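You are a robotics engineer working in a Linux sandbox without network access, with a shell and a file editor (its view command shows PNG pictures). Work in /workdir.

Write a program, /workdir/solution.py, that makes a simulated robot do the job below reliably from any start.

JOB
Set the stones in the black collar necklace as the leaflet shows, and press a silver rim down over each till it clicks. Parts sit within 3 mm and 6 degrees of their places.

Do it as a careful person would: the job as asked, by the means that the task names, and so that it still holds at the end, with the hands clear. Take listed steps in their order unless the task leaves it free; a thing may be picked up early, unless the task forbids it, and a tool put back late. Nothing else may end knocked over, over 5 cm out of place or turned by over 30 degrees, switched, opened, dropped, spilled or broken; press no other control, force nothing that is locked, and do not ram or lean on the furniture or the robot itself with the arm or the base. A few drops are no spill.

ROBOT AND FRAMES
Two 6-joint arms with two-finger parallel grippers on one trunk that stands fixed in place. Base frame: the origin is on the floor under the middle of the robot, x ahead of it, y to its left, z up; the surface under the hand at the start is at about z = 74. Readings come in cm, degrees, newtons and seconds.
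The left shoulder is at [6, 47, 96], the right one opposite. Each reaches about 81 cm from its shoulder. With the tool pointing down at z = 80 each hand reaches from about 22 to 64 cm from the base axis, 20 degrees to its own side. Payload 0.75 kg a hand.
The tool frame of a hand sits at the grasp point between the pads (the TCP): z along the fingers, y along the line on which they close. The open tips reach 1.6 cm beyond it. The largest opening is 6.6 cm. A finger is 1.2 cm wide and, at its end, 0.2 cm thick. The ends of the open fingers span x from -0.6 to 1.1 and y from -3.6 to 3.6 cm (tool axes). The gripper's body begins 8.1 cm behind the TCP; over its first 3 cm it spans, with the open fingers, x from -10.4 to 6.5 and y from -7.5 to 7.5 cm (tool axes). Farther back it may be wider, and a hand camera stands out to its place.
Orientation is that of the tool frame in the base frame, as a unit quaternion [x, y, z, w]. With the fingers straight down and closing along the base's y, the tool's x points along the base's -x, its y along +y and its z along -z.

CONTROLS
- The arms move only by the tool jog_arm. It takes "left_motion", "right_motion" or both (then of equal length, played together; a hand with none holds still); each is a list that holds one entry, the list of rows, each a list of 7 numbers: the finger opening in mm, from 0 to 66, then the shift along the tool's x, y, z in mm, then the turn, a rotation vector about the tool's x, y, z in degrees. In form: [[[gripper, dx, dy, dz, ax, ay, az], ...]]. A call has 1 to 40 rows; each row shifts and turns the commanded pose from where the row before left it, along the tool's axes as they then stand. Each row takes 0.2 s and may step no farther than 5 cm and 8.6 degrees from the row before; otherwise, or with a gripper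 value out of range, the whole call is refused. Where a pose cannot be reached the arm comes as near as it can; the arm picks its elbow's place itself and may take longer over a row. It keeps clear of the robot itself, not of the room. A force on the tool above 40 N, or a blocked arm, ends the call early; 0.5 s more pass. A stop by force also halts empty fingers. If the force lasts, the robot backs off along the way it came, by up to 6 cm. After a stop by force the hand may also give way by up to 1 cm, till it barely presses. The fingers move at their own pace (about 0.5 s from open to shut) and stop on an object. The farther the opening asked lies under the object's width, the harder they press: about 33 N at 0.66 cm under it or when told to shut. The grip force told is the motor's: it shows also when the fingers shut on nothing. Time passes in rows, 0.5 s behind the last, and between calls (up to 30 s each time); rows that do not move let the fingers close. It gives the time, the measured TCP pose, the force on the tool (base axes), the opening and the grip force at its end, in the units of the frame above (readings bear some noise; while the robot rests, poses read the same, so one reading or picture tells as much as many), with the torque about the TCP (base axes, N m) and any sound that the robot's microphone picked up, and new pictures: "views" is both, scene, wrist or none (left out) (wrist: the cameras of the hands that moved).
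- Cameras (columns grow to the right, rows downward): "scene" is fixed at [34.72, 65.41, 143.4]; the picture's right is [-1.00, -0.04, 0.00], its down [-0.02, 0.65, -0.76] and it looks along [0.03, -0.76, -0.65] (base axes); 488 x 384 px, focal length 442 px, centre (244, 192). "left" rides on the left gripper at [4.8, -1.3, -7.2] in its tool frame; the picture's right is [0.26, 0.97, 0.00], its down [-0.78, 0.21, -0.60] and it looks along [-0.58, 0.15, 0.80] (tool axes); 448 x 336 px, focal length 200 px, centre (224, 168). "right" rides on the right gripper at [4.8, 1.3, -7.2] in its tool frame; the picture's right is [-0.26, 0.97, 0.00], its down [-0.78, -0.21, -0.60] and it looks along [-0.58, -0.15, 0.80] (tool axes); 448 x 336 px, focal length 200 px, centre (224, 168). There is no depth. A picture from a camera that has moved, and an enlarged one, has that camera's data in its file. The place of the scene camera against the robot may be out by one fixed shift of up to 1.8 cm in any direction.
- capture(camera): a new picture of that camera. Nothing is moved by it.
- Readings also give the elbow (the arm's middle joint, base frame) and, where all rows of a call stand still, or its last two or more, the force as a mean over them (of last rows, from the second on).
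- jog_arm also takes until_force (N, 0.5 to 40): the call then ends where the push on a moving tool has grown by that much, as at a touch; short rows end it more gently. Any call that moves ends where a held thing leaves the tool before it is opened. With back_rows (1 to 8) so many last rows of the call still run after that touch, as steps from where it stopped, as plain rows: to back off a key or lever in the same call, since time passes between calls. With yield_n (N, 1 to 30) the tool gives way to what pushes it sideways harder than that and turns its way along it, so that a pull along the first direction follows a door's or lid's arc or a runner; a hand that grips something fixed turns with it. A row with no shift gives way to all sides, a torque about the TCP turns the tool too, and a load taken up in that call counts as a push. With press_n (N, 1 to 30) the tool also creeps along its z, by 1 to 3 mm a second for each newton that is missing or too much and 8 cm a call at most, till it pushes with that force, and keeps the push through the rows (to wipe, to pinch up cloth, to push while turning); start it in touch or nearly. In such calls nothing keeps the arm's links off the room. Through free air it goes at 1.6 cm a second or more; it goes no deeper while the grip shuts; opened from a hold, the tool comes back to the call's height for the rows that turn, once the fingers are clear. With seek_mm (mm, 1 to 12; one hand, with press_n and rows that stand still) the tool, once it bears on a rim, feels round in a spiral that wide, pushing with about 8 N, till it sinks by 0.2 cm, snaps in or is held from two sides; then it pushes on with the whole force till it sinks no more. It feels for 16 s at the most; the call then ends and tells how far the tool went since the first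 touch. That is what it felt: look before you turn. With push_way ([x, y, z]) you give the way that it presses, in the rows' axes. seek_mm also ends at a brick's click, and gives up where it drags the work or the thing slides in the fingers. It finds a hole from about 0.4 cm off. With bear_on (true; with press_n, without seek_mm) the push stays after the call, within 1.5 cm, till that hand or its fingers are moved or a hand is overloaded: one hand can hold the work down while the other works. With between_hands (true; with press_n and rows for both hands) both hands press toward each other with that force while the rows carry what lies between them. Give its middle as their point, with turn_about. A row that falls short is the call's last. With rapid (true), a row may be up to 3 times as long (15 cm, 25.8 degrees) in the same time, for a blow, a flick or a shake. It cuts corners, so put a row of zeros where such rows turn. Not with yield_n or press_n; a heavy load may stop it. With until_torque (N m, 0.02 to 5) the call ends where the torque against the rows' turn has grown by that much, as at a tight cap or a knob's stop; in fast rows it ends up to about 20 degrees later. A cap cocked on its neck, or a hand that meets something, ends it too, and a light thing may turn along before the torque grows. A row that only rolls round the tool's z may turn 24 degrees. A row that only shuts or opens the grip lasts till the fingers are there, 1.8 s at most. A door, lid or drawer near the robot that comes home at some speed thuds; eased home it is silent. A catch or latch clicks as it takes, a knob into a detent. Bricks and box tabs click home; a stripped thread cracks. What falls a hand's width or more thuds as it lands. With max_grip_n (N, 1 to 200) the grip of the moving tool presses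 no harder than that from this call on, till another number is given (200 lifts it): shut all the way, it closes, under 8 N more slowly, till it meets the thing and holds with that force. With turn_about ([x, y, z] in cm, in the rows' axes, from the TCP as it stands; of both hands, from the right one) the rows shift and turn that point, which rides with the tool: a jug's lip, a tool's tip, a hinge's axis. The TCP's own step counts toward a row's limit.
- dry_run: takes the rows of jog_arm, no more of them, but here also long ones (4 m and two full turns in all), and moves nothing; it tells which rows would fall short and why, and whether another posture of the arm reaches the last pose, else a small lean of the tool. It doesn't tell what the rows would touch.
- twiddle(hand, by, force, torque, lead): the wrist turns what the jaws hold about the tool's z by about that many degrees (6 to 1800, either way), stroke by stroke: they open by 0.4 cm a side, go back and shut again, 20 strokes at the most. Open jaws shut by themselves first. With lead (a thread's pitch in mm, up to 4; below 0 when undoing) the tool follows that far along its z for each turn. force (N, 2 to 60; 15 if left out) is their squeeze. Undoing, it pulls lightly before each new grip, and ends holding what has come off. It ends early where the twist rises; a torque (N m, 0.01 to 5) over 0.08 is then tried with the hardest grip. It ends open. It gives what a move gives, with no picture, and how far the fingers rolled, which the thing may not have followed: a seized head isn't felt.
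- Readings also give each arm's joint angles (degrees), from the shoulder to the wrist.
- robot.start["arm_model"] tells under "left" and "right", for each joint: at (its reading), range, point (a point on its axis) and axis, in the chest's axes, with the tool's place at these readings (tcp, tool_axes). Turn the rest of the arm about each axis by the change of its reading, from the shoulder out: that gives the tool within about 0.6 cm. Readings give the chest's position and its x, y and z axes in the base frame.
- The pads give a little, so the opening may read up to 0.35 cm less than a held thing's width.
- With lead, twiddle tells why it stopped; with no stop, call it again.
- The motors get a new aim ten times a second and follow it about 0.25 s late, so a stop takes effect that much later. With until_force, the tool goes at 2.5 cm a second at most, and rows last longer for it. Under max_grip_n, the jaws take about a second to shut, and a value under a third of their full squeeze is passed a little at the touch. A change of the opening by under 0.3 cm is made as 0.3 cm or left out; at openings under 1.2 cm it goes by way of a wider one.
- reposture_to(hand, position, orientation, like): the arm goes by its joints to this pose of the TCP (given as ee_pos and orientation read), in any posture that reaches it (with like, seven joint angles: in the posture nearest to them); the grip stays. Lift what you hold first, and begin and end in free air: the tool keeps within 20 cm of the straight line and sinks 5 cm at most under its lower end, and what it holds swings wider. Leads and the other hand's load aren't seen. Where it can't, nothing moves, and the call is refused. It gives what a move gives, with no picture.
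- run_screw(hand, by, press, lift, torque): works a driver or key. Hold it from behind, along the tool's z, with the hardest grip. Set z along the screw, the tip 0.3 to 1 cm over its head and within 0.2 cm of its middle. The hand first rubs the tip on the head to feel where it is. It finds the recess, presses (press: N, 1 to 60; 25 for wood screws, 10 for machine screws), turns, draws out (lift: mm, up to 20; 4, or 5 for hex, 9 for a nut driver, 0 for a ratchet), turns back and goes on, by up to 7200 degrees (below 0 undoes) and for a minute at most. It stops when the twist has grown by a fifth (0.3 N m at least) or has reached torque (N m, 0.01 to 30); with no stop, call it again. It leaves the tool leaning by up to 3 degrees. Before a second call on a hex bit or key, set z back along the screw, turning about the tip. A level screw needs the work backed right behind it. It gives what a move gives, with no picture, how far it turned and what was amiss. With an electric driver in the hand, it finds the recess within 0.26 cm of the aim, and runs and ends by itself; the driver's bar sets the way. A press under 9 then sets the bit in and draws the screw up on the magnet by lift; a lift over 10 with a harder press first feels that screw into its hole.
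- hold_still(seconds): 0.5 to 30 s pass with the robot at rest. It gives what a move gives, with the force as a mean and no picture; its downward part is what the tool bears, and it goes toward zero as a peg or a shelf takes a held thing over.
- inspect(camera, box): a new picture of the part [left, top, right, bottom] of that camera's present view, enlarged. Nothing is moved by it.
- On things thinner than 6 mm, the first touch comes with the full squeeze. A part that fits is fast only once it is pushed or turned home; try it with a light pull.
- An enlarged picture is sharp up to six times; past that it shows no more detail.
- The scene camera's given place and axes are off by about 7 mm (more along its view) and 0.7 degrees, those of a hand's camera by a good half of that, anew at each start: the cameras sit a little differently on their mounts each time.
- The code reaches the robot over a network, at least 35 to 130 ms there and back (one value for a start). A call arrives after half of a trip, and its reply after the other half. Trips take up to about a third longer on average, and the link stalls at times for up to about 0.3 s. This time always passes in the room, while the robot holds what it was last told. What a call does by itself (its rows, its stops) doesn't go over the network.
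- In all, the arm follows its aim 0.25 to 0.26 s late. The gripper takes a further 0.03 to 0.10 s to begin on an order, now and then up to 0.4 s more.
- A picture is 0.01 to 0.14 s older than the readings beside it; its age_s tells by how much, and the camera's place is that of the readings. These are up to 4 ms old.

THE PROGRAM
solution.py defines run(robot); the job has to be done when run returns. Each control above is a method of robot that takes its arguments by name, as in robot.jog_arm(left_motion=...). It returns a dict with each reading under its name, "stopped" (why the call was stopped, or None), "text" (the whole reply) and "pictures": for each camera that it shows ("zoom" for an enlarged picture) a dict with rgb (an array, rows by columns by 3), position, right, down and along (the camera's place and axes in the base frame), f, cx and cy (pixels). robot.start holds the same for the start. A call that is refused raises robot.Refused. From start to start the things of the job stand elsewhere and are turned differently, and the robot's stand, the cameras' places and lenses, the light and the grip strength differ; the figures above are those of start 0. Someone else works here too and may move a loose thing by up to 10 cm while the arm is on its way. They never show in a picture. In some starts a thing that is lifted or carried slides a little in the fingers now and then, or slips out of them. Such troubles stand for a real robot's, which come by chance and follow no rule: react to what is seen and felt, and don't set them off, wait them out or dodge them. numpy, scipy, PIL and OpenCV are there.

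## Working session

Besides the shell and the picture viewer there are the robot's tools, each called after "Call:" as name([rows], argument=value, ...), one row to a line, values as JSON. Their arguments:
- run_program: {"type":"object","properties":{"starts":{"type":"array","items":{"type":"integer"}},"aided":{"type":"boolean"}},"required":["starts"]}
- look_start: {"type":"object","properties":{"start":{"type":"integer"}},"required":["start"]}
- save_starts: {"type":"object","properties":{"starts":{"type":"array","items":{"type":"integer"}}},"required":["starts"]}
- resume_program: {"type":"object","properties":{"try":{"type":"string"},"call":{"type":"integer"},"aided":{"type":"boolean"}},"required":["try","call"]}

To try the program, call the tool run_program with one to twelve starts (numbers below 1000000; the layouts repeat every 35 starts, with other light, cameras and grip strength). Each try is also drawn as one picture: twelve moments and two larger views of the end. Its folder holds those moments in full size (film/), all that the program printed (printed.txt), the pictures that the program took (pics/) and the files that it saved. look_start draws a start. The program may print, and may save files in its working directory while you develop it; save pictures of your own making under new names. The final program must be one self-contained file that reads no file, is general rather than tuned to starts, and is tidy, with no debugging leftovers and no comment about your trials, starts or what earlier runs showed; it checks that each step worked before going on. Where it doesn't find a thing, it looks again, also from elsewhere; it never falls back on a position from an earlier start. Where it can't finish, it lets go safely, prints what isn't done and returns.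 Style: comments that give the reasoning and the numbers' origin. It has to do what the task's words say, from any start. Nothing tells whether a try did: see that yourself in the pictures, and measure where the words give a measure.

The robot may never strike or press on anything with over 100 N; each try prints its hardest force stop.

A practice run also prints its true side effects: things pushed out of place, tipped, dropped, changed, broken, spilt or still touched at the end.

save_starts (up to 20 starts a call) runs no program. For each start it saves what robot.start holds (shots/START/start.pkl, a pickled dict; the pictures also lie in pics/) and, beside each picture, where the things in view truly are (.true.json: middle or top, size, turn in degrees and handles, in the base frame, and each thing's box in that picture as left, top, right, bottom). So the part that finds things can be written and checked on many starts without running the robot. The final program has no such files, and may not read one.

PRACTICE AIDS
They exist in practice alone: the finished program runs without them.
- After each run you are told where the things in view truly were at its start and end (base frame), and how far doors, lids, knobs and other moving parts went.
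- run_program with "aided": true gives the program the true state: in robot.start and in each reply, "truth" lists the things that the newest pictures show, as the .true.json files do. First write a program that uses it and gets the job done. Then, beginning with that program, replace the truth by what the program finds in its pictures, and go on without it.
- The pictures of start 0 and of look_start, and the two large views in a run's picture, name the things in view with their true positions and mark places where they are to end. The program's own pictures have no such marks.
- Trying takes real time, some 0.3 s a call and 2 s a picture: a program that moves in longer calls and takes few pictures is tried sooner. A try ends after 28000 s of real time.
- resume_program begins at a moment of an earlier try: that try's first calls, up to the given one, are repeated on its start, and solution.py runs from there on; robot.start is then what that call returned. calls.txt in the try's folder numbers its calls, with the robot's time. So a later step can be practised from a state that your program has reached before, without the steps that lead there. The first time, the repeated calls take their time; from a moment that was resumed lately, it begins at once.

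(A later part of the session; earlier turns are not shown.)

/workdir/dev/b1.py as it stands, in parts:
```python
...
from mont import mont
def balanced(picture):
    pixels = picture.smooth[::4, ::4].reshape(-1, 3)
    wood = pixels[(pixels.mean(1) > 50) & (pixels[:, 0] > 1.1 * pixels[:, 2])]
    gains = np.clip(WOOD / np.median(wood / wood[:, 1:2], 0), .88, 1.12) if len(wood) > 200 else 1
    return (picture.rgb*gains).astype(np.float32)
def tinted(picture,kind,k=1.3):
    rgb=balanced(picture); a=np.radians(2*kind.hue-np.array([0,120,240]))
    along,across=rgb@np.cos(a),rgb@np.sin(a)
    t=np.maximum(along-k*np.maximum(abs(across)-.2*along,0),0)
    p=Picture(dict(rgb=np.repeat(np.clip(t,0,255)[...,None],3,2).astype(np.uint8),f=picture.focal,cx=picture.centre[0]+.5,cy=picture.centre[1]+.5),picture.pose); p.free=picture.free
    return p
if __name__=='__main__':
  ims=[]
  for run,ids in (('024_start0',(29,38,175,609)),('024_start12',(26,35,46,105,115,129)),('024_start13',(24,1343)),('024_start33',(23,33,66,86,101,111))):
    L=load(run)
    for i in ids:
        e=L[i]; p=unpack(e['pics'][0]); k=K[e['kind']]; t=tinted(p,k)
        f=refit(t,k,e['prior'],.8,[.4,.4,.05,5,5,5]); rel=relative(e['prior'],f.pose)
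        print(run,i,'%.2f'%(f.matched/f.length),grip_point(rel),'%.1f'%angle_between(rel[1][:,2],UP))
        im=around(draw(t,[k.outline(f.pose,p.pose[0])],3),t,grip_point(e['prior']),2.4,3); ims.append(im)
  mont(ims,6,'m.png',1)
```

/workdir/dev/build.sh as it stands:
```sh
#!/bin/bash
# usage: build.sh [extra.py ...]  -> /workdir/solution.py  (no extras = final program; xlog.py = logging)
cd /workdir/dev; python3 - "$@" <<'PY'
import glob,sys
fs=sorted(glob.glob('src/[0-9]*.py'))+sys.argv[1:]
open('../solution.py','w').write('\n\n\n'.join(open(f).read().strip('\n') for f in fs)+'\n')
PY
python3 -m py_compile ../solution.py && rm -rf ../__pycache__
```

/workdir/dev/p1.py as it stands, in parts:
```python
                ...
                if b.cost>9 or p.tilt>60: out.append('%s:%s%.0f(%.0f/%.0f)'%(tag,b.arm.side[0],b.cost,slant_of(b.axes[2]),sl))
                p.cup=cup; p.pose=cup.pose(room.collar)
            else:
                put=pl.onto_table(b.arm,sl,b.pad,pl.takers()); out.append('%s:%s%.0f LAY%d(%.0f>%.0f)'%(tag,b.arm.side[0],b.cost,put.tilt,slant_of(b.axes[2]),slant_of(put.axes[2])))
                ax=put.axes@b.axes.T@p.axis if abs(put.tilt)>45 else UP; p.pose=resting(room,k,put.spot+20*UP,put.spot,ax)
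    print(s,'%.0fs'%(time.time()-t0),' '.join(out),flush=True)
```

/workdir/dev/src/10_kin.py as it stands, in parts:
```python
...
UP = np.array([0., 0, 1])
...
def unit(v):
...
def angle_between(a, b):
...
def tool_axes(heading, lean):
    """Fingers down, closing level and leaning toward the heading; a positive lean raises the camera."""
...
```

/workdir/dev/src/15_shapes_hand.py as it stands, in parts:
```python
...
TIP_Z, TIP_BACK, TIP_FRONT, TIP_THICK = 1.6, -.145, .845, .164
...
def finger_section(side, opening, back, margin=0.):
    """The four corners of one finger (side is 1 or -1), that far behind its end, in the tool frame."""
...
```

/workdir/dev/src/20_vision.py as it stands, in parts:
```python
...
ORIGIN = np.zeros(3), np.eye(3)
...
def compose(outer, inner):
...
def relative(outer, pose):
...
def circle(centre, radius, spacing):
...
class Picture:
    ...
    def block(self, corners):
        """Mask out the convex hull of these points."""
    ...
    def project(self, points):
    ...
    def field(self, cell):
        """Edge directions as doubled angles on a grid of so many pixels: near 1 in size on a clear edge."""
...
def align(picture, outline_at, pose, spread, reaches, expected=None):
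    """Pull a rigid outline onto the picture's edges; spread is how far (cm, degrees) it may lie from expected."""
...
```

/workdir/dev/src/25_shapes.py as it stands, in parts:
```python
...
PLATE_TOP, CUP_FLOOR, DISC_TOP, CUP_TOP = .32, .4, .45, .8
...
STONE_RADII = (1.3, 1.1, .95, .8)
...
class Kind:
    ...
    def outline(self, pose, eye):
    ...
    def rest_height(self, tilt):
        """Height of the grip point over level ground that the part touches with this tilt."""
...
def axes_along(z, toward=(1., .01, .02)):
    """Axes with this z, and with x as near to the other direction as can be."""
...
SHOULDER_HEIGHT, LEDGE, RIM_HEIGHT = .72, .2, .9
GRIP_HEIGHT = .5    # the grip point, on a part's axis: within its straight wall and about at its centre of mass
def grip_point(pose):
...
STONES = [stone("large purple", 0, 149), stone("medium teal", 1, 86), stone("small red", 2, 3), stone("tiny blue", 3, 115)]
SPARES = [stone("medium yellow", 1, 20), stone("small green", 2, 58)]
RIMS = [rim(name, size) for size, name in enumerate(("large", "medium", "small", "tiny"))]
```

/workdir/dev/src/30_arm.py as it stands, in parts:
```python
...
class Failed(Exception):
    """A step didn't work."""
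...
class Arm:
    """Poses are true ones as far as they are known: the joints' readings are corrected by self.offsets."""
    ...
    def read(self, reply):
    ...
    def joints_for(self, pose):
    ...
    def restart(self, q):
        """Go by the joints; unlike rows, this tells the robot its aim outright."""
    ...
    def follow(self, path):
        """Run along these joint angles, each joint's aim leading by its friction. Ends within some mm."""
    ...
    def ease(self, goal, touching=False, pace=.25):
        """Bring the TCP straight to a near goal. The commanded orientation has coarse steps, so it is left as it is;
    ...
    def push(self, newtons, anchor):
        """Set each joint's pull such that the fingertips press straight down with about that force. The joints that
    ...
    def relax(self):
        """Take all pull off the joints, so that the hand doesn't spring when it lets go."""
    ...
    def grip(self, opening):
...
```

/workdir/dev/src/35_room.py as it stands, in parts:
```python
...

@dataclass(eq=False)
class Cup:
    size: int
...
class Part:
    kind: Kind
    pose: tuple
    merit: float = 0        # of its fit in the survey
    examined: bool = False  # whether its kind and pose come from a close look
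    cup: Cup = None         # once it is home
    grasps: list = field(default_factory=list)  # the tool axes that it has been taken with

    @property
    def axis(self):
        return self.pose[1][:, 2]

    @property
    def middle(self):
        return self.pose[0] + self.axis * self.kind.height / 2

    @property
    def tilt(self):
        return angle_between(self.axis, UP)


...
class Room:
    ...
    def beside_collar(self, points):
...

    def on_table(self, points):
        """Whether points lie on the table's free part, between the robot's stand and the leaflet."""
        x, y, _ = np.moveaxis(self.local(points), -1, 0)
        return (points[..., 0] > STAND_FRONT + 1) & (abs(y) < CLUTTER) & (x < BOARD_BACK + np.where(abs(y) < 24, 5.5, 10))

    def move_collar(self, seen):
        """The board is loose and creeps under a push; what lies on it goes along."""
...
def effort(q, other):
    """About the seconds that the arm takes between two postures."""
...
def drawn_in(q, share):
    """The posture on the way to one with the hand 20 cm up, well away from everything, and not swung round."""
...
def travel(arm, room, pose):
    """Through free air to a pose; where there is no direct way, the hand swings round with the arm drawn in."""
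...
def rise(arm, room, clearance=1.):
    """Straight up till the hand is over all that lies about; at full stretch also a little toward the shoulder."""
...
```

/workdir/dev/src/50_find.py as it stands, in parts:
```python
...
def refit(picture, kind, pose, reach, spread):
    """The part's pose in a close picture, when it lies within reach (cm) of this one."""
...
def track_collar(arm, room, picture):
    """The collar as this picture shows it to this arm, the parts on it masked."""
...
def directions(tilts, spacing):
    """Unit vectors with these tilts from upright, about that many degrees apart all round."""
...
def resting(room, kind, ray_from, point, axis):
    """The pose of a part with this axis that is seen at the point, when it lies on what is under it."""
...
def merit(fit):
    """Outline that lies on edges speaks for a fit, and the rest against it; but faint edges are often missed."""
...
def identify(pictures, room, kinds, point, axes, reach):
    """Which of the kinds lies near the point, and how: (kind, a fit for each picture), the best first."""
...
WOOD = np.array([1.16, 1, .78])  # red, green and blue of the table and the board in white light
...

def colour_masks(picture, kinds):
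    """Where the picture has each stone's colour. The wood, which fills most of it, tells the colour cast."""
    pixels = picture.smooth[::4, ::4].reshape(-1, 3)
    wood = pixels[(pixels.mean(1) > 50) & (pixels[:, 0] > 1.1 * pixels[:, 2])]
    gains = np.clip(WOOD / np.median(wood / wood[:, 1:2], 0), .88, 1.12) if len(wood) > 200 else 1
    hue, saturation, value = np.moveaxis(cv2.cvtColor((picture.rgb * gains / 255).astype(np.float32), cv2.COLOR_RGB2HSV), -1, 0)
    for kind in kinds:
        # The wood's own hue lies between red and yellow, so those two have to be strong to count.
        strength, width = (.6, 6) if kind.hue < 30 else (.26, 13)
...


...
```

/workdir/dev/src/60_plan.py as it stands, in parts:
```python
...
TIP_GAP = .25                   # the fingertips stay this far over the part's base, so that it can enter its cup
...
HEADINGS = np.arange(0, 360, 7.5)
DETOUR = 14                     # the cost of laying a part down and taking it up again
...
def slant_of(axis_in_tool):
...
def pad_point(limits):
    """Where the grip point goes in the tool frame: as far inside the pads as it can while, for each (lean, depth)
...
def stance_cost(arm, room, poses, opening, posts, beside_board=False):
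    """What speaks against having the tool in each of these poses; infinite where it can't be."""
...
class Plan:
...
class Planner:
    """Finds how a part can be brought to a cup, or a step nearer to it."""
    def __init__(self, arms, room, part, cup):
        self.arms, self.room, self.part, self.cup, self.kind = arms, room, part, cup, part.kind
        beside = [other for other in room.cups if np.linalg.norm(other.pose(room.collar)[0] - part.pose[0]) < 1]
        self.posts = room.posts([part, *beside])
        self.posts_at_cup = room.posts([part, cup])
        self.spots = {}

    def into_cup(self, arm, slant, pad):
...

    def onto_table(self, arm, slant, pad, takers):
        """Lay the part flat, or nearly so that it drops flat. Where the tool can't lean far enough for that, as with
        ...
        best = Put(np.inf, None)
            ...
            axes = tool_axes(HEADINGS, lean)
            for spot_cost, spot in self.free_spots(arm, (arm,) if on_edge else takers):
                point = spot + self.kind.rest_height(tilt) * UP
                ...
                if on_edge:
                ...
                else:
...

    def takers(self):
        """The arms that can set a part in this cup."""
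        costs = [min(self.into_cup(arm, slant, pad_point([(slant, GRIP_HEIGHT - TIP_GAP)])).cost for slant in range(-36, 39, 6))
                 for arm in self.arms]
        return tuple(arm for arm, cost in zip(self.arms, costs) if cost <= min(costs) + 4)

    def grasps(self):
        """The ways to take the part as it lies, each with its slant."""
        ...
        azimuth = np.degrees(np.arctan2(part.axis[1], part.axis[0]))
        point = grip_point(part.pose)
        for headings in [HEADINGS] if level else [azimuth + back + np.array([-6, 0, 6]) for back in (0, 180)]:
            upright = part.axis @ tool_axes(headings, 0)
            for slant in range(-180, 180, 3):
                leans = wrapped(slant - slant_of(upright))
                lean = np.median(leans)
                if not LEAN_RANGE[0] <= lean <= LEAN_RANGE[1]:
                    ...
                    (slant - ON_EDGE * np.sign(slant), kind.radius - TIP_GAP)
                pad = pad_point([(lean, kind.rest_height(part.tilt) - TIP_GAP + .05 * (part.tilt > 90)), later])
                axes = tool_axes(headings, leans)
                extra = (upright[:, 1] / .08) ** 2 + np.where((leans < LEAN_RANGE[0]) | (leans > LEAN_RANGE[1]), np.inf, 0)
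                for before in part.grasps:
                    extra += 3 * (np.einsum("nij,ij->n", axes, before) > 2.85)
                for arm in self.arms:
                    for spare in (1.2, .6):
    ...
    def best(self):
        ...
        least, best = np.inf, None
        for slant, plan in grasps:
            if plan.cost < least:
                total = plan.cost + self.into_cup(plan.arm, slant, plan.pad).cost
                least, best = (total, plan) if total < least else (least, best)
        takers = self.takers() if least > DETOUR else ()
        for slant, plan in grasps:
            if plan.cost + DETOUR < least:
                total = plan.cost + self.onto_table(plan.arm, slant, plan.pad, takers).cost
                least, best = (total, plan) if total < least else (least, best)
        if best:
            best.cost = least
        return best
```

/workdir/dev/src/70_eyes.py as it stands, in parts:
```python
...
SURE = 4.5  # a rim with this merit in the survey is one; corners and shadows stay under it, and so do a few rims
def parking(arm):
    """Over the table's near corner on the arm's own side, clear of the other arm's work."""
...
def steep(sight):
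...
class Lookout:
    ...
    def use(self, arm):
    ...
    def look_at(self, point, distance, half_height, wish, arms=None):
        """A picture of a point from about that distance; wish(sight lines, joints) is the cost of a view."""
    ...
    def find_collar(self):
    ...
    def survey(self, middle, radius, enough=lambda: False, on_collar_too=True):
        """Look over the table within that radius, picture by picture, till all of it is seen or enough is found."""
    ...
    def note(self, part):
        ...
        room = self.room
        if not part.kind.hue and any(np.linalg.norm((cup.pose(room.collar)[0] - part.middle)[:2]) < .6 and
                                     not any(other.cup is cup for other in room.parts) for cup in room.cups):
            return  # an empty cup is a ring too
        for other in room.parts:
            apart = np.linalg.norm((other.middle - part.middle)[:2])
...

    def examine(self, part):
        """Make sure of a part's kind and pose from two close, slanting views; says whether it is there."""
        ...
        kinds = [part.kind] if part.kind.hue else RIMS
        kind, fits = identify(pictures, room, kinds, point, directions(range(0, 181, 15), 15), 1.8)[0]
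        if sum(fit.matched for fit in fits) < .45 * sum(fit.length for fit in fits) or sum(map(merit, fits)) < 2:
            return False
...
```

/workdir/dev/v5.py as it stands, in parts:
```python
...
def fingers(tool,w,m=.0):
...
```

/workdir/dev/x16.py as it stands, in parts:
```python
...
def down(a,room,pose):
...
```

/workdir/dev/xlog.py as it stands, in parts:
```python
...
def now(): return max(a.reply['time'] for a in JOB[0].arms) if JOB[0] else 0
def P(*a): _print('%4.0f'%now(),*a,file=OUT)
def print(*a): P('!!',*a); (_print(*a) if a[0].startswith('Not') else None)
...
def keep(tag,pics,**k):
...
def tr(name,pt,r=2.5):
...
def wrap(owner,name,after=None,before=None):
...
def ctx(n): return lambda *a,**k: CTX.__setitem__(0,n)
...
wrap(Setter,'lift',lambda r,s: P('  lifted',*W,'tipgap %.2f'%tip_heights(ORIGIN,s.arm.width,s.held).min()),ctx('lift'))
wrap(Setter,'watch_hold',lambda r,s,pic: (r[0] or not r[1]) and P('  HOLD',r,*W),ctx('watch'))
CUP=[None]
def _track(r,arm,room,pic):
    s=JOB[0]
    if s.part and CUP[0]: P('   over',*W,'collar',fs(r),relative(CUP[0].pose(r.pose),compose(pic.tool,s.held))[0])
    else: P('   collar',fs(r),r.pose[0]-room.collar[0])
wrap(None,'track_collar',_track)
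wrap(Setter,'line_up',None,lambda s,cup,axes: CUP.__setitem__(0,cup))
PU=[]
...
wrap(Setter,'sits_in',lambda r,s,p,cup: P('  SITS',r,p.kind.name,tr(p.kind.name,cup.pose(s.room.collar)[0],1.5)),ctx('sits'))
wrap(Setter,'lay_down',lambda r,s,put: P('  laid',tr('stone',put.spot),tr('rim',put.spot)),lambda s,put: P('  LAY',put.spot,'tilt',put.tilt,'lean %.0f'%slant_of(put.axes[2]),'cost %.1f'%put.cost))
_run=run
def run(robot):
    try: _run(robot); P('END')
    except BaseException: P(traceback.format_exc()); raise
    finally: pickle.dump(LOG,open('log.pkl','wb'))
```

View /workdir/dev/m.png

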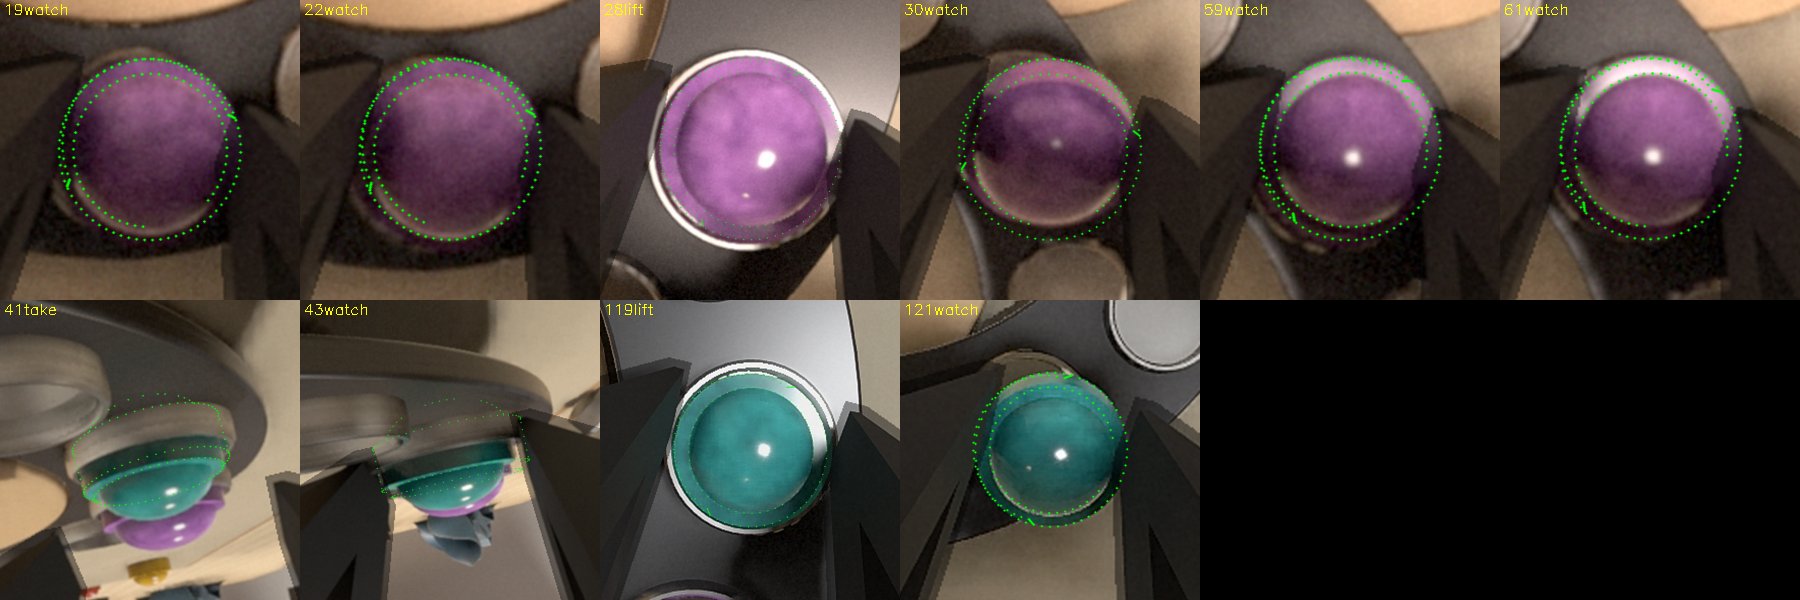

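```bash
cd /workdir/dev; cp -r src src_v1; python3 - <<'E'
import re
def sub(f,a,b,n=1):
    s=open('src/'+f).read(); assert s.count(a)>=1,(f,a); open('src/'+f,'w').write(s.replace(a,b) if n==0 else s.replace(a,b,n))
# ---- room
sub('35_room.py','''    cup: Cup = None         # once it is home
    grasps: list = field(default_factory=list)  # the tool axes that it has been taken with
''','''    upright: bool = False   # whether it was let go the right way up and hasn't been looked at since
    cup: Cup = None         # once it lies in its cup, or on it
    fast: bool = False      # whether a rim has clicked
    stances: list = field(default_factory=list)  # the tool axes that it has been taken or pressed with where it lies
''')
sub('35_room.py','''    def on_table(self, points):''','''    def cup_near(self, point, reach):
        """The cup whose axis passes within reach of the point, or None."""
        return next((cup for cup in self.cups if np.linalg.norm((cup.pose(self.collar)[0] - point)[:2]) < reach), None)

    def on_table(self, points):''')
# ---- find
sub('50_find.py','''def colour_masks(picture, kinds):
    """Where the picture has each stone's colour. The wood, which fills most of it, tells the colour cast."""
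    pixels = picture.smooth[::4, ::4].reshape(-1, 3)
    wood = pixels[(pixels.mean(1) > 50) & (pixels[:, 0] > 1.1 * pixels[:, 2])]
    gains = np.clip(WOOD / np.median(wood / wood[:, 1:2], 0), .88, 1.12) if len(wood) > 200 else 1
    hue, saturation, value = np.moveaxis(cv2.cvtColor((picture.rgb * gains / 255).astype(np.float32), cv2.COLOR_RGB2HSV), -1, 0)
''','''def balanced(picture):
    """The picture without its colour cast, which is told by the wood that fills most of it."""
    pixels = picture.smooth[::4, ::4].reshape(-1, 3)
    wood = pixels[(pixels.mean(1) > 50) & (pixels[:, 0] > 1.1 * pixels[:, 2])]
    gains = np.clip(WOOD / np.median(wood / wood[:, 1:2], 0), .88, 1.12) if len(wood) > 200 else 1
    return (picture.rgb * gains).astype(np.float32)


def colour_miss(picture, kind, pose):
    """How far (cm) the middle of a stone's colour lies from where this pose has it; infinite if it isn't there.
    Unlike its edges, the colour can't be mixed up with the cup's wall."""
    phases = np.radians(2 * kind.hue - np.array([0, 120, 240]))
    rgb = cv2.GaussianBlur(balanced(picture), (0, 0), .8)
    along, across = rgb @ np.cos(phases), abs(rgb @ np.sin(phases))
    tint = along - 1.3 * np.maximum(across - .2 * along, 0)  # full within 11 degrees of the hue, none from 44 on
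    rings = np.vstack([circle([0, 0, max(z, CUP_TOP - CUP_FLOOR)], r + .01, .1)[0] for r, z in kind.profile])
    hull = cv2.convexHull(np.round(picture.project(rings @ pose[1].T + pose[0]) * 16).astype(np.int32))
    expected, scale = cv2.fillConvexPoly(np.zeros_like(picture.free), hull, 1, shift=4), picture.scale(pose[0])
    near = cv2.distanceTransform(1 - expected, cv2.DIST_L2, 3) < .7 * scale
    expected = expected * picture.free > 0
    if expected.sum() < (kind.radius * scale) ** 2 or np.median(tint[expected]) < 9:
        return np.inf
    seen = (tint > max(.35 * np.median(tint[expected]), 7)) & near & (picture.free > 0)
    return np.linalg.norm(np.argwhere(seen).mean(0) - np.argwhere(expected).mean(0)) / scale


def colour_masks(picture, kinds):
    """Where the picture has each stone's colour."""
    hue, saturation, value = np.moveaxis(cv2.cvtColor(balanced(picture) / 255, cv2.COLOR_RGB2HSV), -1, 0)
''')
# ---- plan
sub('60_plan.py','''        beside = [other for other in room.cups if np.linalg.norm(other.pose(room.collar)[0] - part.pose[0]) < 1]
        self.posts = room.posts([part, *beside])
        self.posts_at_cup = room.posts([part, cup])
        self.spots = {}
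''','''        self.lies_in = room.cup_near(part.pose[0], 1)
        self.posts = room.posts([part, self.lies_in] if self.lies_in else [part])
        self.posts_at_cup = room.posts([part, cup])
        self.spots = {}
        # What setting the part costs at best, and the arms that come near that.
        costs = [min(self.into_cup(arm, slant, pad_point([(slant, GRIP_HEIGHT - TIP_GAP)])).cost for slant in range(-36, 39, 6))
                 for arm in arms]
        self.least = min(costs)
        self.takers = [arm for arm, cost in zip(arms, costs) if cost <= self.least + 4]
''')
sub('60_plan.py','''    def takers(self):
        """The arms that can set a part in this cup."""
        costs = [min(self.into_cup(arm, slant, pad_point([(slant, GRIP_HEIGHT - TIP_GAP)])).cost for slant in range(-36, 39, 6))
                 for arm in self.arms]
        return tuple(arm for arm, cost in zip(self.arms, costs) if cost <= min(costs) + 4)

''','')
sub('60_plan.py','def onto_table(self, arm, slant, pad, takers):','def onto_table(self, arm, slant, pad):')
sub('60_plan.py','(arm,) if on_edge else takers)','(arm,) if on_edge else tuple(self.takers))')
sub('60_plan.py','''        takers = self.takers() if least > DETOUR else ()
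        for slant, plan in grasps:
            if plan.cost + DETOUR < least:
                total = plan.cost + self.onto_table(plan.arm, slant, plan.pad, takers).cost
                least, best = (total, plan) if total < least else (least, best)
        if best:
            best.cost = least
        return best''','''        for slant, plan in grasps:
            if plan.cost + DETOUR + self.least < least:
                total = plan.cost + self.onto_table(plan.arm, slant, plan.pad).cost + self.least
                least, best = (total, plan) if total < least else (least, best)
        if best:
            best.cost = least
        return best


def pressing(arms, room, rim, arm_out):
    """How to press on a rim's top face with both fingertips, or None. The tool always leans a little, so that it is
    known which corner of the tips bears; but not much, since a leaning wrist gives way under the push."""
    radius, posts = STONE_RADII[rim.kind.size], room.posts([rim.cup])
    top = rim.cup.pose(room.collar, CUP_FLOOR + RIM_HEIGHT)[0]
    best = Plan(np.inf, None, None, None, 2 * radius + .06)  # the face runs from 0.15 within the radius to 0.35 beyond
    for arm in arms:
        for lean in (-15, -9, 9, 15, 21, 27, 33, 39):
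            axes, corner = tool_axes(HEADINGS, lean), np.array([TIP_BACK if lean > 0 else TIP_FRONT, 0, TIP_Z])
            poses = top - axes @ corner, axes
            cost = stance_cost(arm, room, poses, best.opening, posts) + repeats(axes, rim) + (lean / 25) ** 2 + (lean < 0) \\
                + .3 * np.nan_to_num(effort(arm.joints_for(poses), arm.q)) + 1.5 * (arm is not arm_out)
            if cost.min() < best.cost:
                best = Plan(cost.min(), arm, axes[cost.argmin()], corner, best.opening)
    return best if best.arm else None''')
sub('60_plan.py','''@dataclass
class Put:''','''def repeats(axes, part):
    """What has failed is better not done the same way again: a cost for each earlier stance within 22 degrees."""
    return sum(3 * (np.einsum("nij,ij->n", axes, before) > 2.85) for before in part.stances)


@dataclass
class Put:''')
sub('60_plan.py','''                for before in part.grasps:
                    extra += 3 * (np.einsum("nij,ij->n", axes, before) > 2.85)
''','''                extra += repeats(axes, part)
''')
sub('60_plan.py','''        point = grip_point(part.pose)
        for headings''','''        point = grip_point(part.pose)
        depth = kind.rest_height(part.tilt) - TIP_GAP + .05 * (part.tilt > 90)
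        if self.lies_in and kind.hue:
            # The fingers have to close over the cup's wall, or they take the collar.
            depth = np.clip(point[2] - room.board_top - CUP_TOP - .2, .03, depth)
        for headings''')
sub('60_plan.py','[(lean, kind.rest_height(part.tilt) - TIP_GAP + .05 * (part.tilt > 90)), later]','[(lean, depth), later]')
# ---- eyes
sub('70_eyes.py','''        if not part.kind.hue and any(np.linalg.norm((cup.pose(room.collar)[0] - part.middle)[:2]) < .6 and
                                     not any(other.cup is cup for other in room.parts) for cup in room.cups):
            return  # an empty cup is a ring too
''','''        cup = room.cup_near(part.middle, .6)
        if cup and not part.kind.hue and not any(other.cup is cup for other in room.parts):
            return  # an empty cup is a ring too
''')
sub('70_eyes.py','''        kind, fits = identify(pictures, room, kinds, point, directions(range(0, 181, 15), 15), 1.8)[0]
''','''        tilts, part.upright = range(0, 46 if part.upright else 181, 15), False
        kind, fits = identify(pictures, room, kinds, point, directions(tilts, 15), 1.8)[0]
''')
E
cat > src/80_hands.py <<'E'
# ---------------------------------------------------------------- taking and setting a part
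SQUEEZE = .8        # cm under a part's width: from 0.66 on the grip has its full 33 N
PAD_GIVE = .11      # cm that the opening then reads under the width, give or take 0.06
CENTRED = .08       # cm: a rim's mouth is that much wider than the cup, and a stone's chamfer more
HOVER = .8          # of a part's base over its seat: clear of the cup's wall, and little enough for a stone to drop
RESTING = .15       # of a rim's base over the seat, before it has clicked
GRIP_PUSHES = 8, 13                     # N; from about 17 on, the rim slides up between the fingers
TIP_PUSHES = 10, 16, 21, 25, 29, 33     # N; a push fit needs up to about 25


class CollarLost(Failed):
    def __init__(self):
        super().__init__("the collar isn't where it was")


def good(fit, share=.42):
    return fit.length > 2 and fit.matched > share * fit.length


def tip_heights(tool, opening, pose):
    """How far the corners of the fingertips lie over the plane of this pose's base."""
    corners = np.vstack([finger_section(side, opening, 0) for side in (1, -1)]) @ tool[1].T + tool[0]
    return (corners - pose[0]) @ pose[1][:, 2]


def regain(arm, room):
    """After a stop: up by rows, which need no knowledge of the aim, and then tell the robot the aim anew."""
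    for height in (2, 1):
        try:
            rise(arm, room, height)
        except Halted:
            continue
    for share in (.1, .5, 1):
        try:
            return arm.restart(drawn_in(arm.q, share))
        except arm.robot.Refused:
            continue


class Setter(Lookout):
    def __init__(self, robot):
        super().__init__(robot)
        self.part = None    # the part in the hand
        self.held = None    # and its pose in the tool frame

    def lower(self, position, axes):
        """A short way in nearly free air; the last cm is left to Arm.ease."""
        arm = self.arm
        goal = arm.joints_for((position, axes))
        if not np.isfinite(goal).all():
            raise Failed("out of reach")
        arm.follow(np.linspace(arm.q, goal, 3)[1:])

    def take(self, part, plan):
        """Close the fingers on a part, going by two pictures on the way down."""
        self.use(plan.arm)
        arm, kind, pose = self.arm, part.kind, part.pose

        def over(axes, height):
            return grip_point(pose) - axes @ plan.pad + height * UP

        tips = tip_heights((over(plan.axes, 0), plan.axes), plan.opening, (pose[0], np.eye(3))).min() + pose[0][2]
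        clear = kind.hull(pose)[:, 2].max() - tips + .4
        arm.opening = plan.opening
        part.stances.append(plan.axes)
        part.examined = False
        travel(arm, self.room, (over(plan.axes, clear + 2.7), plan.axes))
        for reach in (1.6, .8):
            tilt_doubt = 1 if part.tilt < 1 else 3
            fit = refit(arm.look(grip_point(pose), 3.2), kind, pose, reach, [.4] * 3 + [tilt_doubt] * 3)
            if not good(fit):
                raise Failed(f"the {kind.name} isn't where it was")
            pose = fit.pose[0], pose[1] if part.tilt < 1 else fit.pose[1]
            if reach > 1:
                self.lower(over(plan.axes, clear), plan.axes)
        for height in (clear - .3, .5, 0):
            if height == 0 or np.linalg.norm(over(arm.pose[1], height) - arm.pose[0]) > .25:
                arm.ease(over(arm.pose[1], height))
        arm.grip(2 * kind.radius - SQUEEZE)
        # The next size, and a stone's cup, are at least 0.3 cm wider or narrower.
        if abs(arm.width + PAD_GIVE - 2 * kind.radius) > .17:
            raise Failed(f"what the fingers hold isn't as wide as the {kind.name}")
        # Closing centres the part between the fingers and squares it to them.
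        position, axes = relative(arm.pose, pose)
        axis = unit(axes[:, 2] * [1, 0, 1])
        self.part, self.held = part, (grip_point((position, axes)) * [1, 0, 1] - GRIP_HEIGHT * axis, axes_along(axis))

    def lift(self):
        """Lift the part and see just how it sits in the fingers."""
        arm, part = self.arm, self.part
        arm.ease(arm.pose[0] + .7 * UP, touching=True)
        rise(arm, self.room, .8)
        picture = arm.look(grip_point(compose(arm.pose, self.held)), 2.5)
        expected = compose(picture.tool, self.held)
        fit = refit(picture, part.kind, expected, .4, [.1] * 3 + [1.5 if part.tilt < 1 else 3] * 3)
        self.held = relative(picture.tool, fit.pose)
        if not self.watch_hold(picture):
            raise Failed(f"the {part.kind.name} sits badly in the fingers")

    def watch_hold(self, picture):
        """Follow the part if it has slid in the fingers; says whether its pose there is known."""
        kind, pose = self.part.kind, compose(picture.tool, self.held)
        if self.arm.empty:
            raise Failed(f"the {kind.name} slipped out")
        stayed = align(picture, lambda at: kind.outline(at, picture.pose[0]), pose, [.01] * 3 + [.1] * 3, [1.5])
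        free = refit(picture, kind, pose, .6, [.2] * 3 + [6] * 3)
        # A free fit always gains a little, and may catch on the cup behind; so it has to be clearly better.
        slid = merit(free) > merit(stayed) + .2 * stayed.length and good(free, .5)
        if slid:
            self.held = relative(picture.tool, free.pose)
        return slid or good(stayed, .35)

    def let_go(self, spare):
        arm = self.arm
        arm.grip(arm.width + spare)
        self.part = None
        arm.ease(arm.pose[0] + .9 * UP, touching=True)
        rise(arm, self.room, .8)

    def lay_down(self, put):
        """Set the part on the table or the board, feeling for it, since its height is only known to some mm."""
        arm, part = self.arm, self.part

        def over(axes, height):
            return put.spot - axes @ grip_point(self.held) + height * UP

        travel(arm, self.room, (over(put.axes, 4.5), put.axes))
        self.lower(over(put.axes, 1.4), put.axes)
        arm.ease(over(arm.pose[1], .6))
        for depth in (.3, .7, 1.1):
            arm.ease(over(arm.pose[1], -depth), touching=True)
            if arm.pose[0][2] > over(arm.pose[1], .3 - depth)[2]:
                break
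        arm.relax()
        pose = compose(arm.pose, self.held)
        middle = pose[0] + pose[1][:, 2] * part.kind.height / 2
        part.pose = resting(self.room, part.kind, middle + 20 * UP, middle, pose[1][:, 2] if abs(put.tilt) > 45 else UP)
        part.examined, part.stances = put.tilt == 0, []
        self.let_go(1.2)

    def line_up(self, cup, axes, hover, centred):
        """Bring the held part, or else the point of the hand that self.held names, to hover over a cup. Hand and cup
        are measured in the same picture, so the arm's errors drop out. Gives the cup's seat as this arm sees it,
        or None if the part has slid and needs a new stance."""
        arm, room, part = self.arm, self.room, self.part
        seat, slant = cup.pose(room.collar)[0], slant_of(self.held[1][:, 2])

        def over(axes, height):
            return seat - axes @ self.held[0] + height * UP

        travel(arm, room, (over(axes, 3.5), axes))
        for look in range(10):
            picture = arm.look(seat + .6 * UP, 6)
            if part:
                self.watch_hold(picture)
                if abs(slant_of(self.held[1][:, 2]) - slant) > 3:
                    rise(arm, room)
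                    return None
                picture.block(part.kind.hull(compose(picture.tool, self.held), .05))
            fit = track_collar(arm, room, picture)
            if not good(fit):
                raise CollarLost()
            seat = cup.pose(fit.pose)[0]
            miss = arm.pose[0] - over(arm.pose[1], 0)
            if look == 0:
                # Where there is a stone already, its dome has to be cleared.
                self.lower(over(axes, 1.4 if part and part.kind.hue else 2), axes)
            elif look > 1 and np.hypot(*miss[:2]) < centred * (1 + max(look - 5, 0) / 4) and miss[2] < hover + .2:
                return seat
            else:
                arm.ease(over(arm.pose[1], hover))
        raise Failed("the hand won't line up with the cup")

    def press(self, rim, goal, pushes):
        """Go down to the goal and push harder and harder till the rim clicks; then take the hand away."""
        arm = self.arm
        arm.clicked = False
        try:
            arm.ease(goal, touching=True)
            arm.push(3, arm.q)
            anchor = arm.q
            for newtons in pushes:
                if not arm.clicked:
                    arm.push(newtons, anchor)
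            arm.relax()
            self.let_go(.5 if self.part else 0)
        except Halted:
            # Let go before anything else, or the rim takes the collar up with it.
            self.part = None
            arm.grip(arm.width + .5)
            regain(arm, self.room)
        finally:
            rim.fast = arm.clicked
            if rim.fast:
                rim.cup = self.room.cup_near(rim.pose[0], 1)

    def see_collar(self, picture, cup, kind):
        """The collar in this picture, whatever lies in this cup masked; notes where it has got to."""
        free = picture.free.copy()
        picture.block(kind.hull(cup.pose(self.room.collar), .3))
        fit = track_collar(self.arm, self.room, picture)
        picture.free = free
        if not good(fit):
            raise CollarLost()
        self.room.move_collar(fit.pose)
        return fit.pose

    def sits_in(self, picture, kind, cup):
        """Whether a stone lies in the middle of its cup, or a rim well enough on it to be pressed."""
        seat = cup.pose(self.see_collar(picture, cup, kind))
        if kind.hue:
            return colour_miss(picture, kind, seat) < .16  # under 0.1 when seated, over 0.2 when it rides on the wall
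        fit = refit(picture, kind, seat, .8, [.4, .4, .1, 5, 5, 5])
        position, axes = relative(seat, fit.pose)
        return good(fit) and np.hypot(*position[:2]) < .35 and angle_between(axes[:, 2], UP) < 12

    def check_seat(self, part, cup):
        """Look from where the hand is, and in doubt from a little farther off."""
        point = cup.pose(self.room.collar, 1)[0]
        sits = self.sits_in(self.arm.look(point, 6), part.kind, cup) or part.fast \
            or self.sits_in(self.look_at(point, 16, 6, lambda sight, q: steep(sight), [self.arm]), part.kind, cup)
        part.cup, part.upright = cup if sits else None, True
        if not sits:
            raise Failed(f"the {part.kind.name} doesn't sit right")

    def set_in(self, cup, seat):
        """From the hover: drop the stone, or push the rim on. Lowered any farther, a stone would be cocked by the
        fingertips landing on the cup's wall."""
        arm, part = self.arm, self.part
        part.pose, part.stances = cup.pose(self.room.collar), []
        if part.kind.hue:
            self.let_go(.5)
        else:
            self.press(part, seat - arm.pose[1] @ self.held[0] + (RESTING + .1) * UP, GRIP_PUSHES)
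        self.check_seat(part, cup)

    def press_home(self, rim):
        """Press on the top face of a rim that rests on its cup."""
        plan = pressing(self.arms, self.room, rim, self.arm)
        if plan is None:
            raise Failed(f"there is no way to press the {rim.kind.name}")
        rim.stances.append(plan.axes)
        self.use(plan.arm)
        arm = self.arm
        arm.opening, self.held = plan.opening, (plan.pad, plan.axes.T)
        # The face is 0.5 cm wide, so the fingertips needn't be as well centred as a part.
        seat = self.line_up(rim.cup, plan.axes, RESTING + RIM_HEIGHT + .4, 1.6 * CENTRED)
        self.press(rim, seat - arm.pose[1] @ plan.pad + (RESTING + RIM_HEIGHT - .1) * UP, TIP_PUSHES)
        self.check_seat(rim, rim.cup)
        if not rim.fast:
            raise Failed(f"the {rim.kind.name} didn't click")
E
cat > src/90_main.py <<'E'
# ---------------------------------------------------------------- the job
ATTEMPTS = 22   # steps for each kind of part: two that both lie upside down take about ten
PRESSES = 4     # a rim that hasn't clicked after so many is taken off and set anew


class Job(Setter):
    def __init__(self, robot):
        super().__init__(robot)
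        self.lost_at = None

    def open_cups(self, kind):
        """The cups that are ready for a part of this kind, from right to left."""
        room = self.room
        cups = [cup for cup in room.cups if cup.size == kind.size
                and sum(part.cup is cup for part in room.parts) == (0 if kind.hue else 1)]
        return sorted(cups, key=lambda cup: cup.pose(room.collar)[0][1])

    def unpressed(self, kind):
        return [part for part in self.room.parts if part.kind is kind and kind in RIMS and part.cup and not part.fast]

    def loose(self, kinds):
        """The parts of these kinds that aren't in a cup or on one, the surest first."""
        return sorted((part for part in self.room.parts if part.kind in kinds and not part.cup),
                      key=lambda part: (not (part.examined or part.stances), -part.merit))

    def all_seen(self):
        wanted = len(self.room.cups)
        return len(self.loose(STONES)) >= wanted and sum(part.merit > SURE for part in self.loose(RIMS)) >= wanted \
            and len(self.loose(SPARES)) >= len(SPARES)

    def forget(self, part):
        self.room.parts.remove(part)
        if part.stances or part.kind.hue or part.merit > SURE:
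            self.lost_at = part.middle

    def search(self, kind):
        """A part is wanting: it was moved, has rolled off, was taken for another size, or was overlooked."""
        doubtful = [part for part in self.loose(RIMS) if not part.examined and not kind.hue]
        if doubtful:
            part = min(doubtful, key=lambda part: (abs(part.kind.size - kind.size), -part.merit))
            if not self.examine(part):
                self.forget(part)
        else:
            for part in self.loose(STONES + RIMS):
                self.room.parts.remove(part)
            self.survey(self.room.collar[0], 60)

    def choose(self, kind):
        """The part to go on with, and its cup."""
        room, cups = self.room, self.open_cups(kind)
        parts = sorted(self.loose([kind])[:len(cups)], key=lambda part: part.middle[1])
        if not parts:
            return None, None
        # What lies on the collar is in the way, so it comes first; else begin on the side of the arm that is out.
        part = next((part for part in parts if room.beside_collar(part.middle) < 0), parts[-1 if self.arm.side == "left" else 0])
        if len(parts) == len(cups) and room.beside_collar(part.middle) > 0:
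            return part, cups[parts.index(part)]
        return part, min(cups, key=lambda cup: np.linalg.norm(cup.pose(room.collar)[0] - part.middle))

    def step(self, kind):
        """Bring one part of this kind home, or a step nearer to that."""
        for rim in self.unpressed(kind):
            if len(rim.stances) < PRESSES:
                return self.press_home(rim)
            rim.cup = None
        if self.lost_at is not None:
            middle, self.lost_at, count = self.lost_at, None, len(self.loose([kind]))
            self.survey(middle, 13, lambda: sum(part.merit > SURE or bool(kind.hue) for part in self.loose([kind])) > count)
        part, cup = self.choose(kind)
        if part is None:
            return self.search(kind)
        if not part.examined:
            if not self.examine(part):
                return self.forget(part)
            if part.kind is not kind:
                return
        planner = Planner(self.arms, self.room, part, cup)
        plan = planner.best()
        if plan is None:
            part.examined = False
            raise Failed(f"there is no way to take the {kind.name}")
        self.take(part, plan)
        self.lift()
        self.deliver(planner)

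    def deliver(self, planner):
        """Take the held part to its cup; where this hand can't do that with this hold, lay it down for a better one."""
        for _ in range(3):
            put = planner.into_cup(self.arm, slant_of(self.held[1][:, 2]), grip_point(self.held))
            if put.cost > planner.least + 2 * DETOUR or tip_heights(ORIGIN, self.arm.width, self.held).min() < -.05:
                break
            seat = self.line_up(planner.cup, put.axes, HOVER, CENTRED)
            if seat is not None:
                return self.set_in(planner.cup, seat)
        self.put_aside(planner)

    def put_aside(self, planner):
        put = planner.onto_table(self.arm, slant_of(self.held[1][:, 2]), grip_point(self.held))
        if put.axes is None:
            # No free place suits this hold, so the part goes back to where it came from.
            put = Put(0, self.part.stances[-1], grip_point(self.part.pose), self.part.tilt)
        self.lay_down(put)

    def review_stones(self):
        """Before the first rim goes on: see that no stone has been knocked out of its cup since it was set."""
        room = self.room
        picture = self.look_at(compose(room.collar, ([-5, 0, CUP_TOP], np.eye(3)))[0], 24, 10, lambda sight, q: steep(sight))
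        free = picture.free.copy()
        fit = track_collar(self.arm, room, picture)
        picture.free = free
        for part in [part for part in room.parts if part.cup]:
            if not good(fit) or colour_miss(picture, part.kind, part.cup.pose(fit.pose)) > .25:
                point = part.cup.pose(room.collar, 1)[0]
                self.look_at(point, 16, 6, lambda sight, q: steep(sight))
                self.attempt(self.check_seat, part, part.cup)

    def recover(self, why):
        """Get the hand free and empty after a step has failed."""
        arm, part = self.arm, self.part
        fell_at = arm.pose[0]
        if not part:
            arm.grip(max(arm.opening, arm.width + .6))
        if isinstance(why, Halted):
            regain(arm, self.room)
        if part and arm.empty:
            self.part = None
            self.room.parts.remove(part)
            self.lost_at = fell_at
        rise(arm, self.room)
        if isinstance(why, CollarLost):
            self.find_collar()
        if self.part:
            cup = next(cup for cup in self.room.cups if cup.size == part.kind.size)
            self.put_aside(Planner(self.arms, self.room, part, cup))

    def attempt(self, action, *arguments):
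        """Do a step; if it fails, clear up after it. Says whether it went through."""
        try:
            action(*arguments)
            return True
        except Failed as failure:
            why = failure
        for _ in range(3):
            print(f"Trying again: {why}.")
            try:
                self.recover(why)
                break
            except Failed as failure:
                why = failure
        return False

    def finish(self, kinds):
        for kind in kinds:
            for _ in range(ATTEMPTS):
                if self.open_cups(kind) or self.unpressed(kind):
                    self.attempt(self.step, kind)

    def work(self):
        if not any(self.attempt(self.get_ready) for _ in range(2)):
            return
        self.attempt(self.survey, self.room.collar[0], 46, self.all_seen, False)
        # The leaflet's order: the stones from the middle outward, and then the rims in the same way.
        self.finish(STONES)
        self.attempt(self.review_stones)
        self.finish(STONES + RIMS)

    def clear_hands(self):
        if self.part:
            self.let_go(1)
        rise(self.arm, self.room)
        travel(self.arm, self.room, parking(self.arm))


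def run(robot):
    job = Job(robot)
    job.work()
    job.attempt(job.clear_hands) or job.attempt(job.clear_hands)
    for kind in STONES + RIMS:
        done = sum(part.fast or bool(kind.hue and part.cup) for part in job.room.parts if part.kind is kind)
        wanting = sum(cup.size == kind.size for cup in job.room.cups) - done
        if wanting:
            print(f"Not done: {wanting} x {kind.name}.")
E
python3 - <<'E'
def sub(f,a,b,n=1):
    s=open(f).read(); assert s.count(a)>=1,(f,a); open(f,'w').write(s.replace(a,b,n))
sub('src/30_arm.py','''    @property
    def lag(self):''','''    @property
    def empty(self):
        """Whether the fingers have shut as far as they were told."""
        return self.width < self.opening + .25

    @property
    def lag(self):''')
sub('xlog.py',"wrap(Setter,'watch_hold',lambda r,s,pic: (r[0] or not r[1]) and P('  HOLD',r,*W),ctx('watch'))",
"H=[None]\nwrap(Setter,'watch_hold',lambda r,s,pic: (s.held is not H[0] or not r) and P('  HOLD slid',s.held is not H[0],'known',r,*W),lambda s,pic:(ctx('watch')(),H.__setitem__(0,s.held)))")
sub('xlog.py',"if s.part and CUP[0]: P('   over',*W,","if CUP[0]: P('   over',*(W if s.part else [keep('overp',[pic],pt=CUP[0].pose(r.pose)[0])]),")
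sub('xlog.py',"wrap(Setter,'line_up',None,lambda s,cup,axes: CUP.__setitem__(0,cup))","wrap(Setter,'line_up',lambda *a: CUP.__setitem__(0,None),lambda s,cup,*a: CUP.__setitem__(0,cup))\nwrap(Job,'recover',None,lambda *a: CUP.__setitem__(0,None))")
s=open('xlog.py').read()
i=s.index("PU=[]"); j=s.index("wrap(Setter,'lay_down'")
s=s[:i]+'''PU=[]; P0=[None]
def _push(r,a,n,anchor):
    d=a.pose[0]-P0[0]; PU.append('%d:z%.2f,xy%.2f,F%.0f/%.0f%s'%(n,d[2],np.hypot(*d[:2]),np.hypot(*a.force[:2]),a.force[2],' SNAP'*a.clicked))
wrap(Arm,'push',_push,lambda a,n,anchor: n==3 and (P0.__setitem__(0,a.pose[0]),PU.clear()))
_send=Arm.send
def send(a,*x,**k):
    try: return _send(a,*x,**k)
    except Halted as e: P('  HALT',str(e)[:90],a.force,'heard',a.reply.get('heard'),a.pose[0]); raise
Arm.send=send
wrap(Setter,'press',lambda r,s,rim,goal,pushes: P('  press','tips' if len(pushes)>2 else 'grip',rim.fast,*PU,tr('rim',rim.pose[0],2)))
wrap(None,'pressing',lambda r,arms,room,rim,out: P('PRESS',rim.kind.name,'cup',rim.cup.angle,r and '%s lean %.0f cost %.1f'%(r.arm.side,slant_of(r.axes[2]),r.cost)))
wrap(None,'colour_miss',lambda r,pic,k,pose: P('   colour %.2f'%r,k.name,keep('colour',[pic],kind=k.name,fit=pose,prior=pose)))
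wrap(Setter,'sits_in',lambda r,s,pic,k,cup: P('  SITS',r,k.name,tr(k.name,cup.pose(s.room.collar)[0],1.5)),ctx('sits'))
class Abort(Exception): pass
FAILS=[0]
def _budget(s,*a):
    if FAILS[0]>MAXFAIL or now()>MAXTIME: raise Abort('budget')
MAXFAIL,MAXTIME=9,1500
wrap(Job,'step',None,_budget)
wrap(Job,'recover',None,lambda *a: FAILS.__setitem__(0,FAILS[0]+1))
'''+s[j:]
s=s.replace("    except BaseException:","    except Abort: P('ABORT'); _print('abort')\n    except BaseException:")
open('xlog.py','w').write(s)
sub('p1.py',"put=pl.onto_table(b.arm,sl,b.pad,pl.takers())","put=pl.onto_table(b.arm,sl,b.pad)")
sub('p1.py',"                p.cup=cup; p.pose=cup.pose(room.collar)\n","                p.cup=cup; p.pose=cup.pose(room.collar)\n                if not k.hue:\n                    pr=pressing(j.arms,room,p,b.arm); out.append('P:NONE' if pr is None else 'P%s%.0f/%.0f'%(pr.arm.side[0],slant_of(pr.axes[2]),pr.cost))\n")
E
./build.sh xlog.py; python3 p1.py 0 12 13 3 & python3 p1.py 5 9 10 21; wait
```

```text
0 10s Pr21/2 Pr-9/2 Pr21/2 Pr-9/2 Pr27/2 Pr-9/2 Pr27/3
5 10s Pr33/3 Pl27/2 Pl21/2 Pr27/3 Pl-9/2 Pr27/3 Pl21/2
9 11s tis:l19 LAY0(-9>-9) Pl27/4 Pl33/3 Pl39/5 Pl21/2 Pr39/5 Pl27/3
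12 18s tisT167:l34 LAY86(32>-49) tisT86:l20 LAY0(32>-54) Pr27/2 Pr21/2 Pr33/3 Pr21/2 Pl21/2 Pr21/2 tirT180:r34 LAY86(39>-55) tirT86:r18 LAY0(-53>33) Pl21/2
10 11s sms:NONE@64,22 Pr27/3 Pl21/2 Pl-9/2 Pr21/2 Pl-9/2 Pr21/2 Pl-9/2
21 7s smsT90:l4(-54/36) Pr27/2 Pr21/2 Pr33/3 Pr21/2 Pl21/2 Pr21/2 Pl21/2
13 13s Pl21/2 Pr27/3 Pl21/4 Pr27/3 Pl-9/2 Pr27/3 tir:r18 LAY0(-24>-24) Pl21/2
3 10s Pr27/3 Pr21/2 Pr33/4 Pr21/2 Pl-9/2 Pr21/2 Pl-9/2
```

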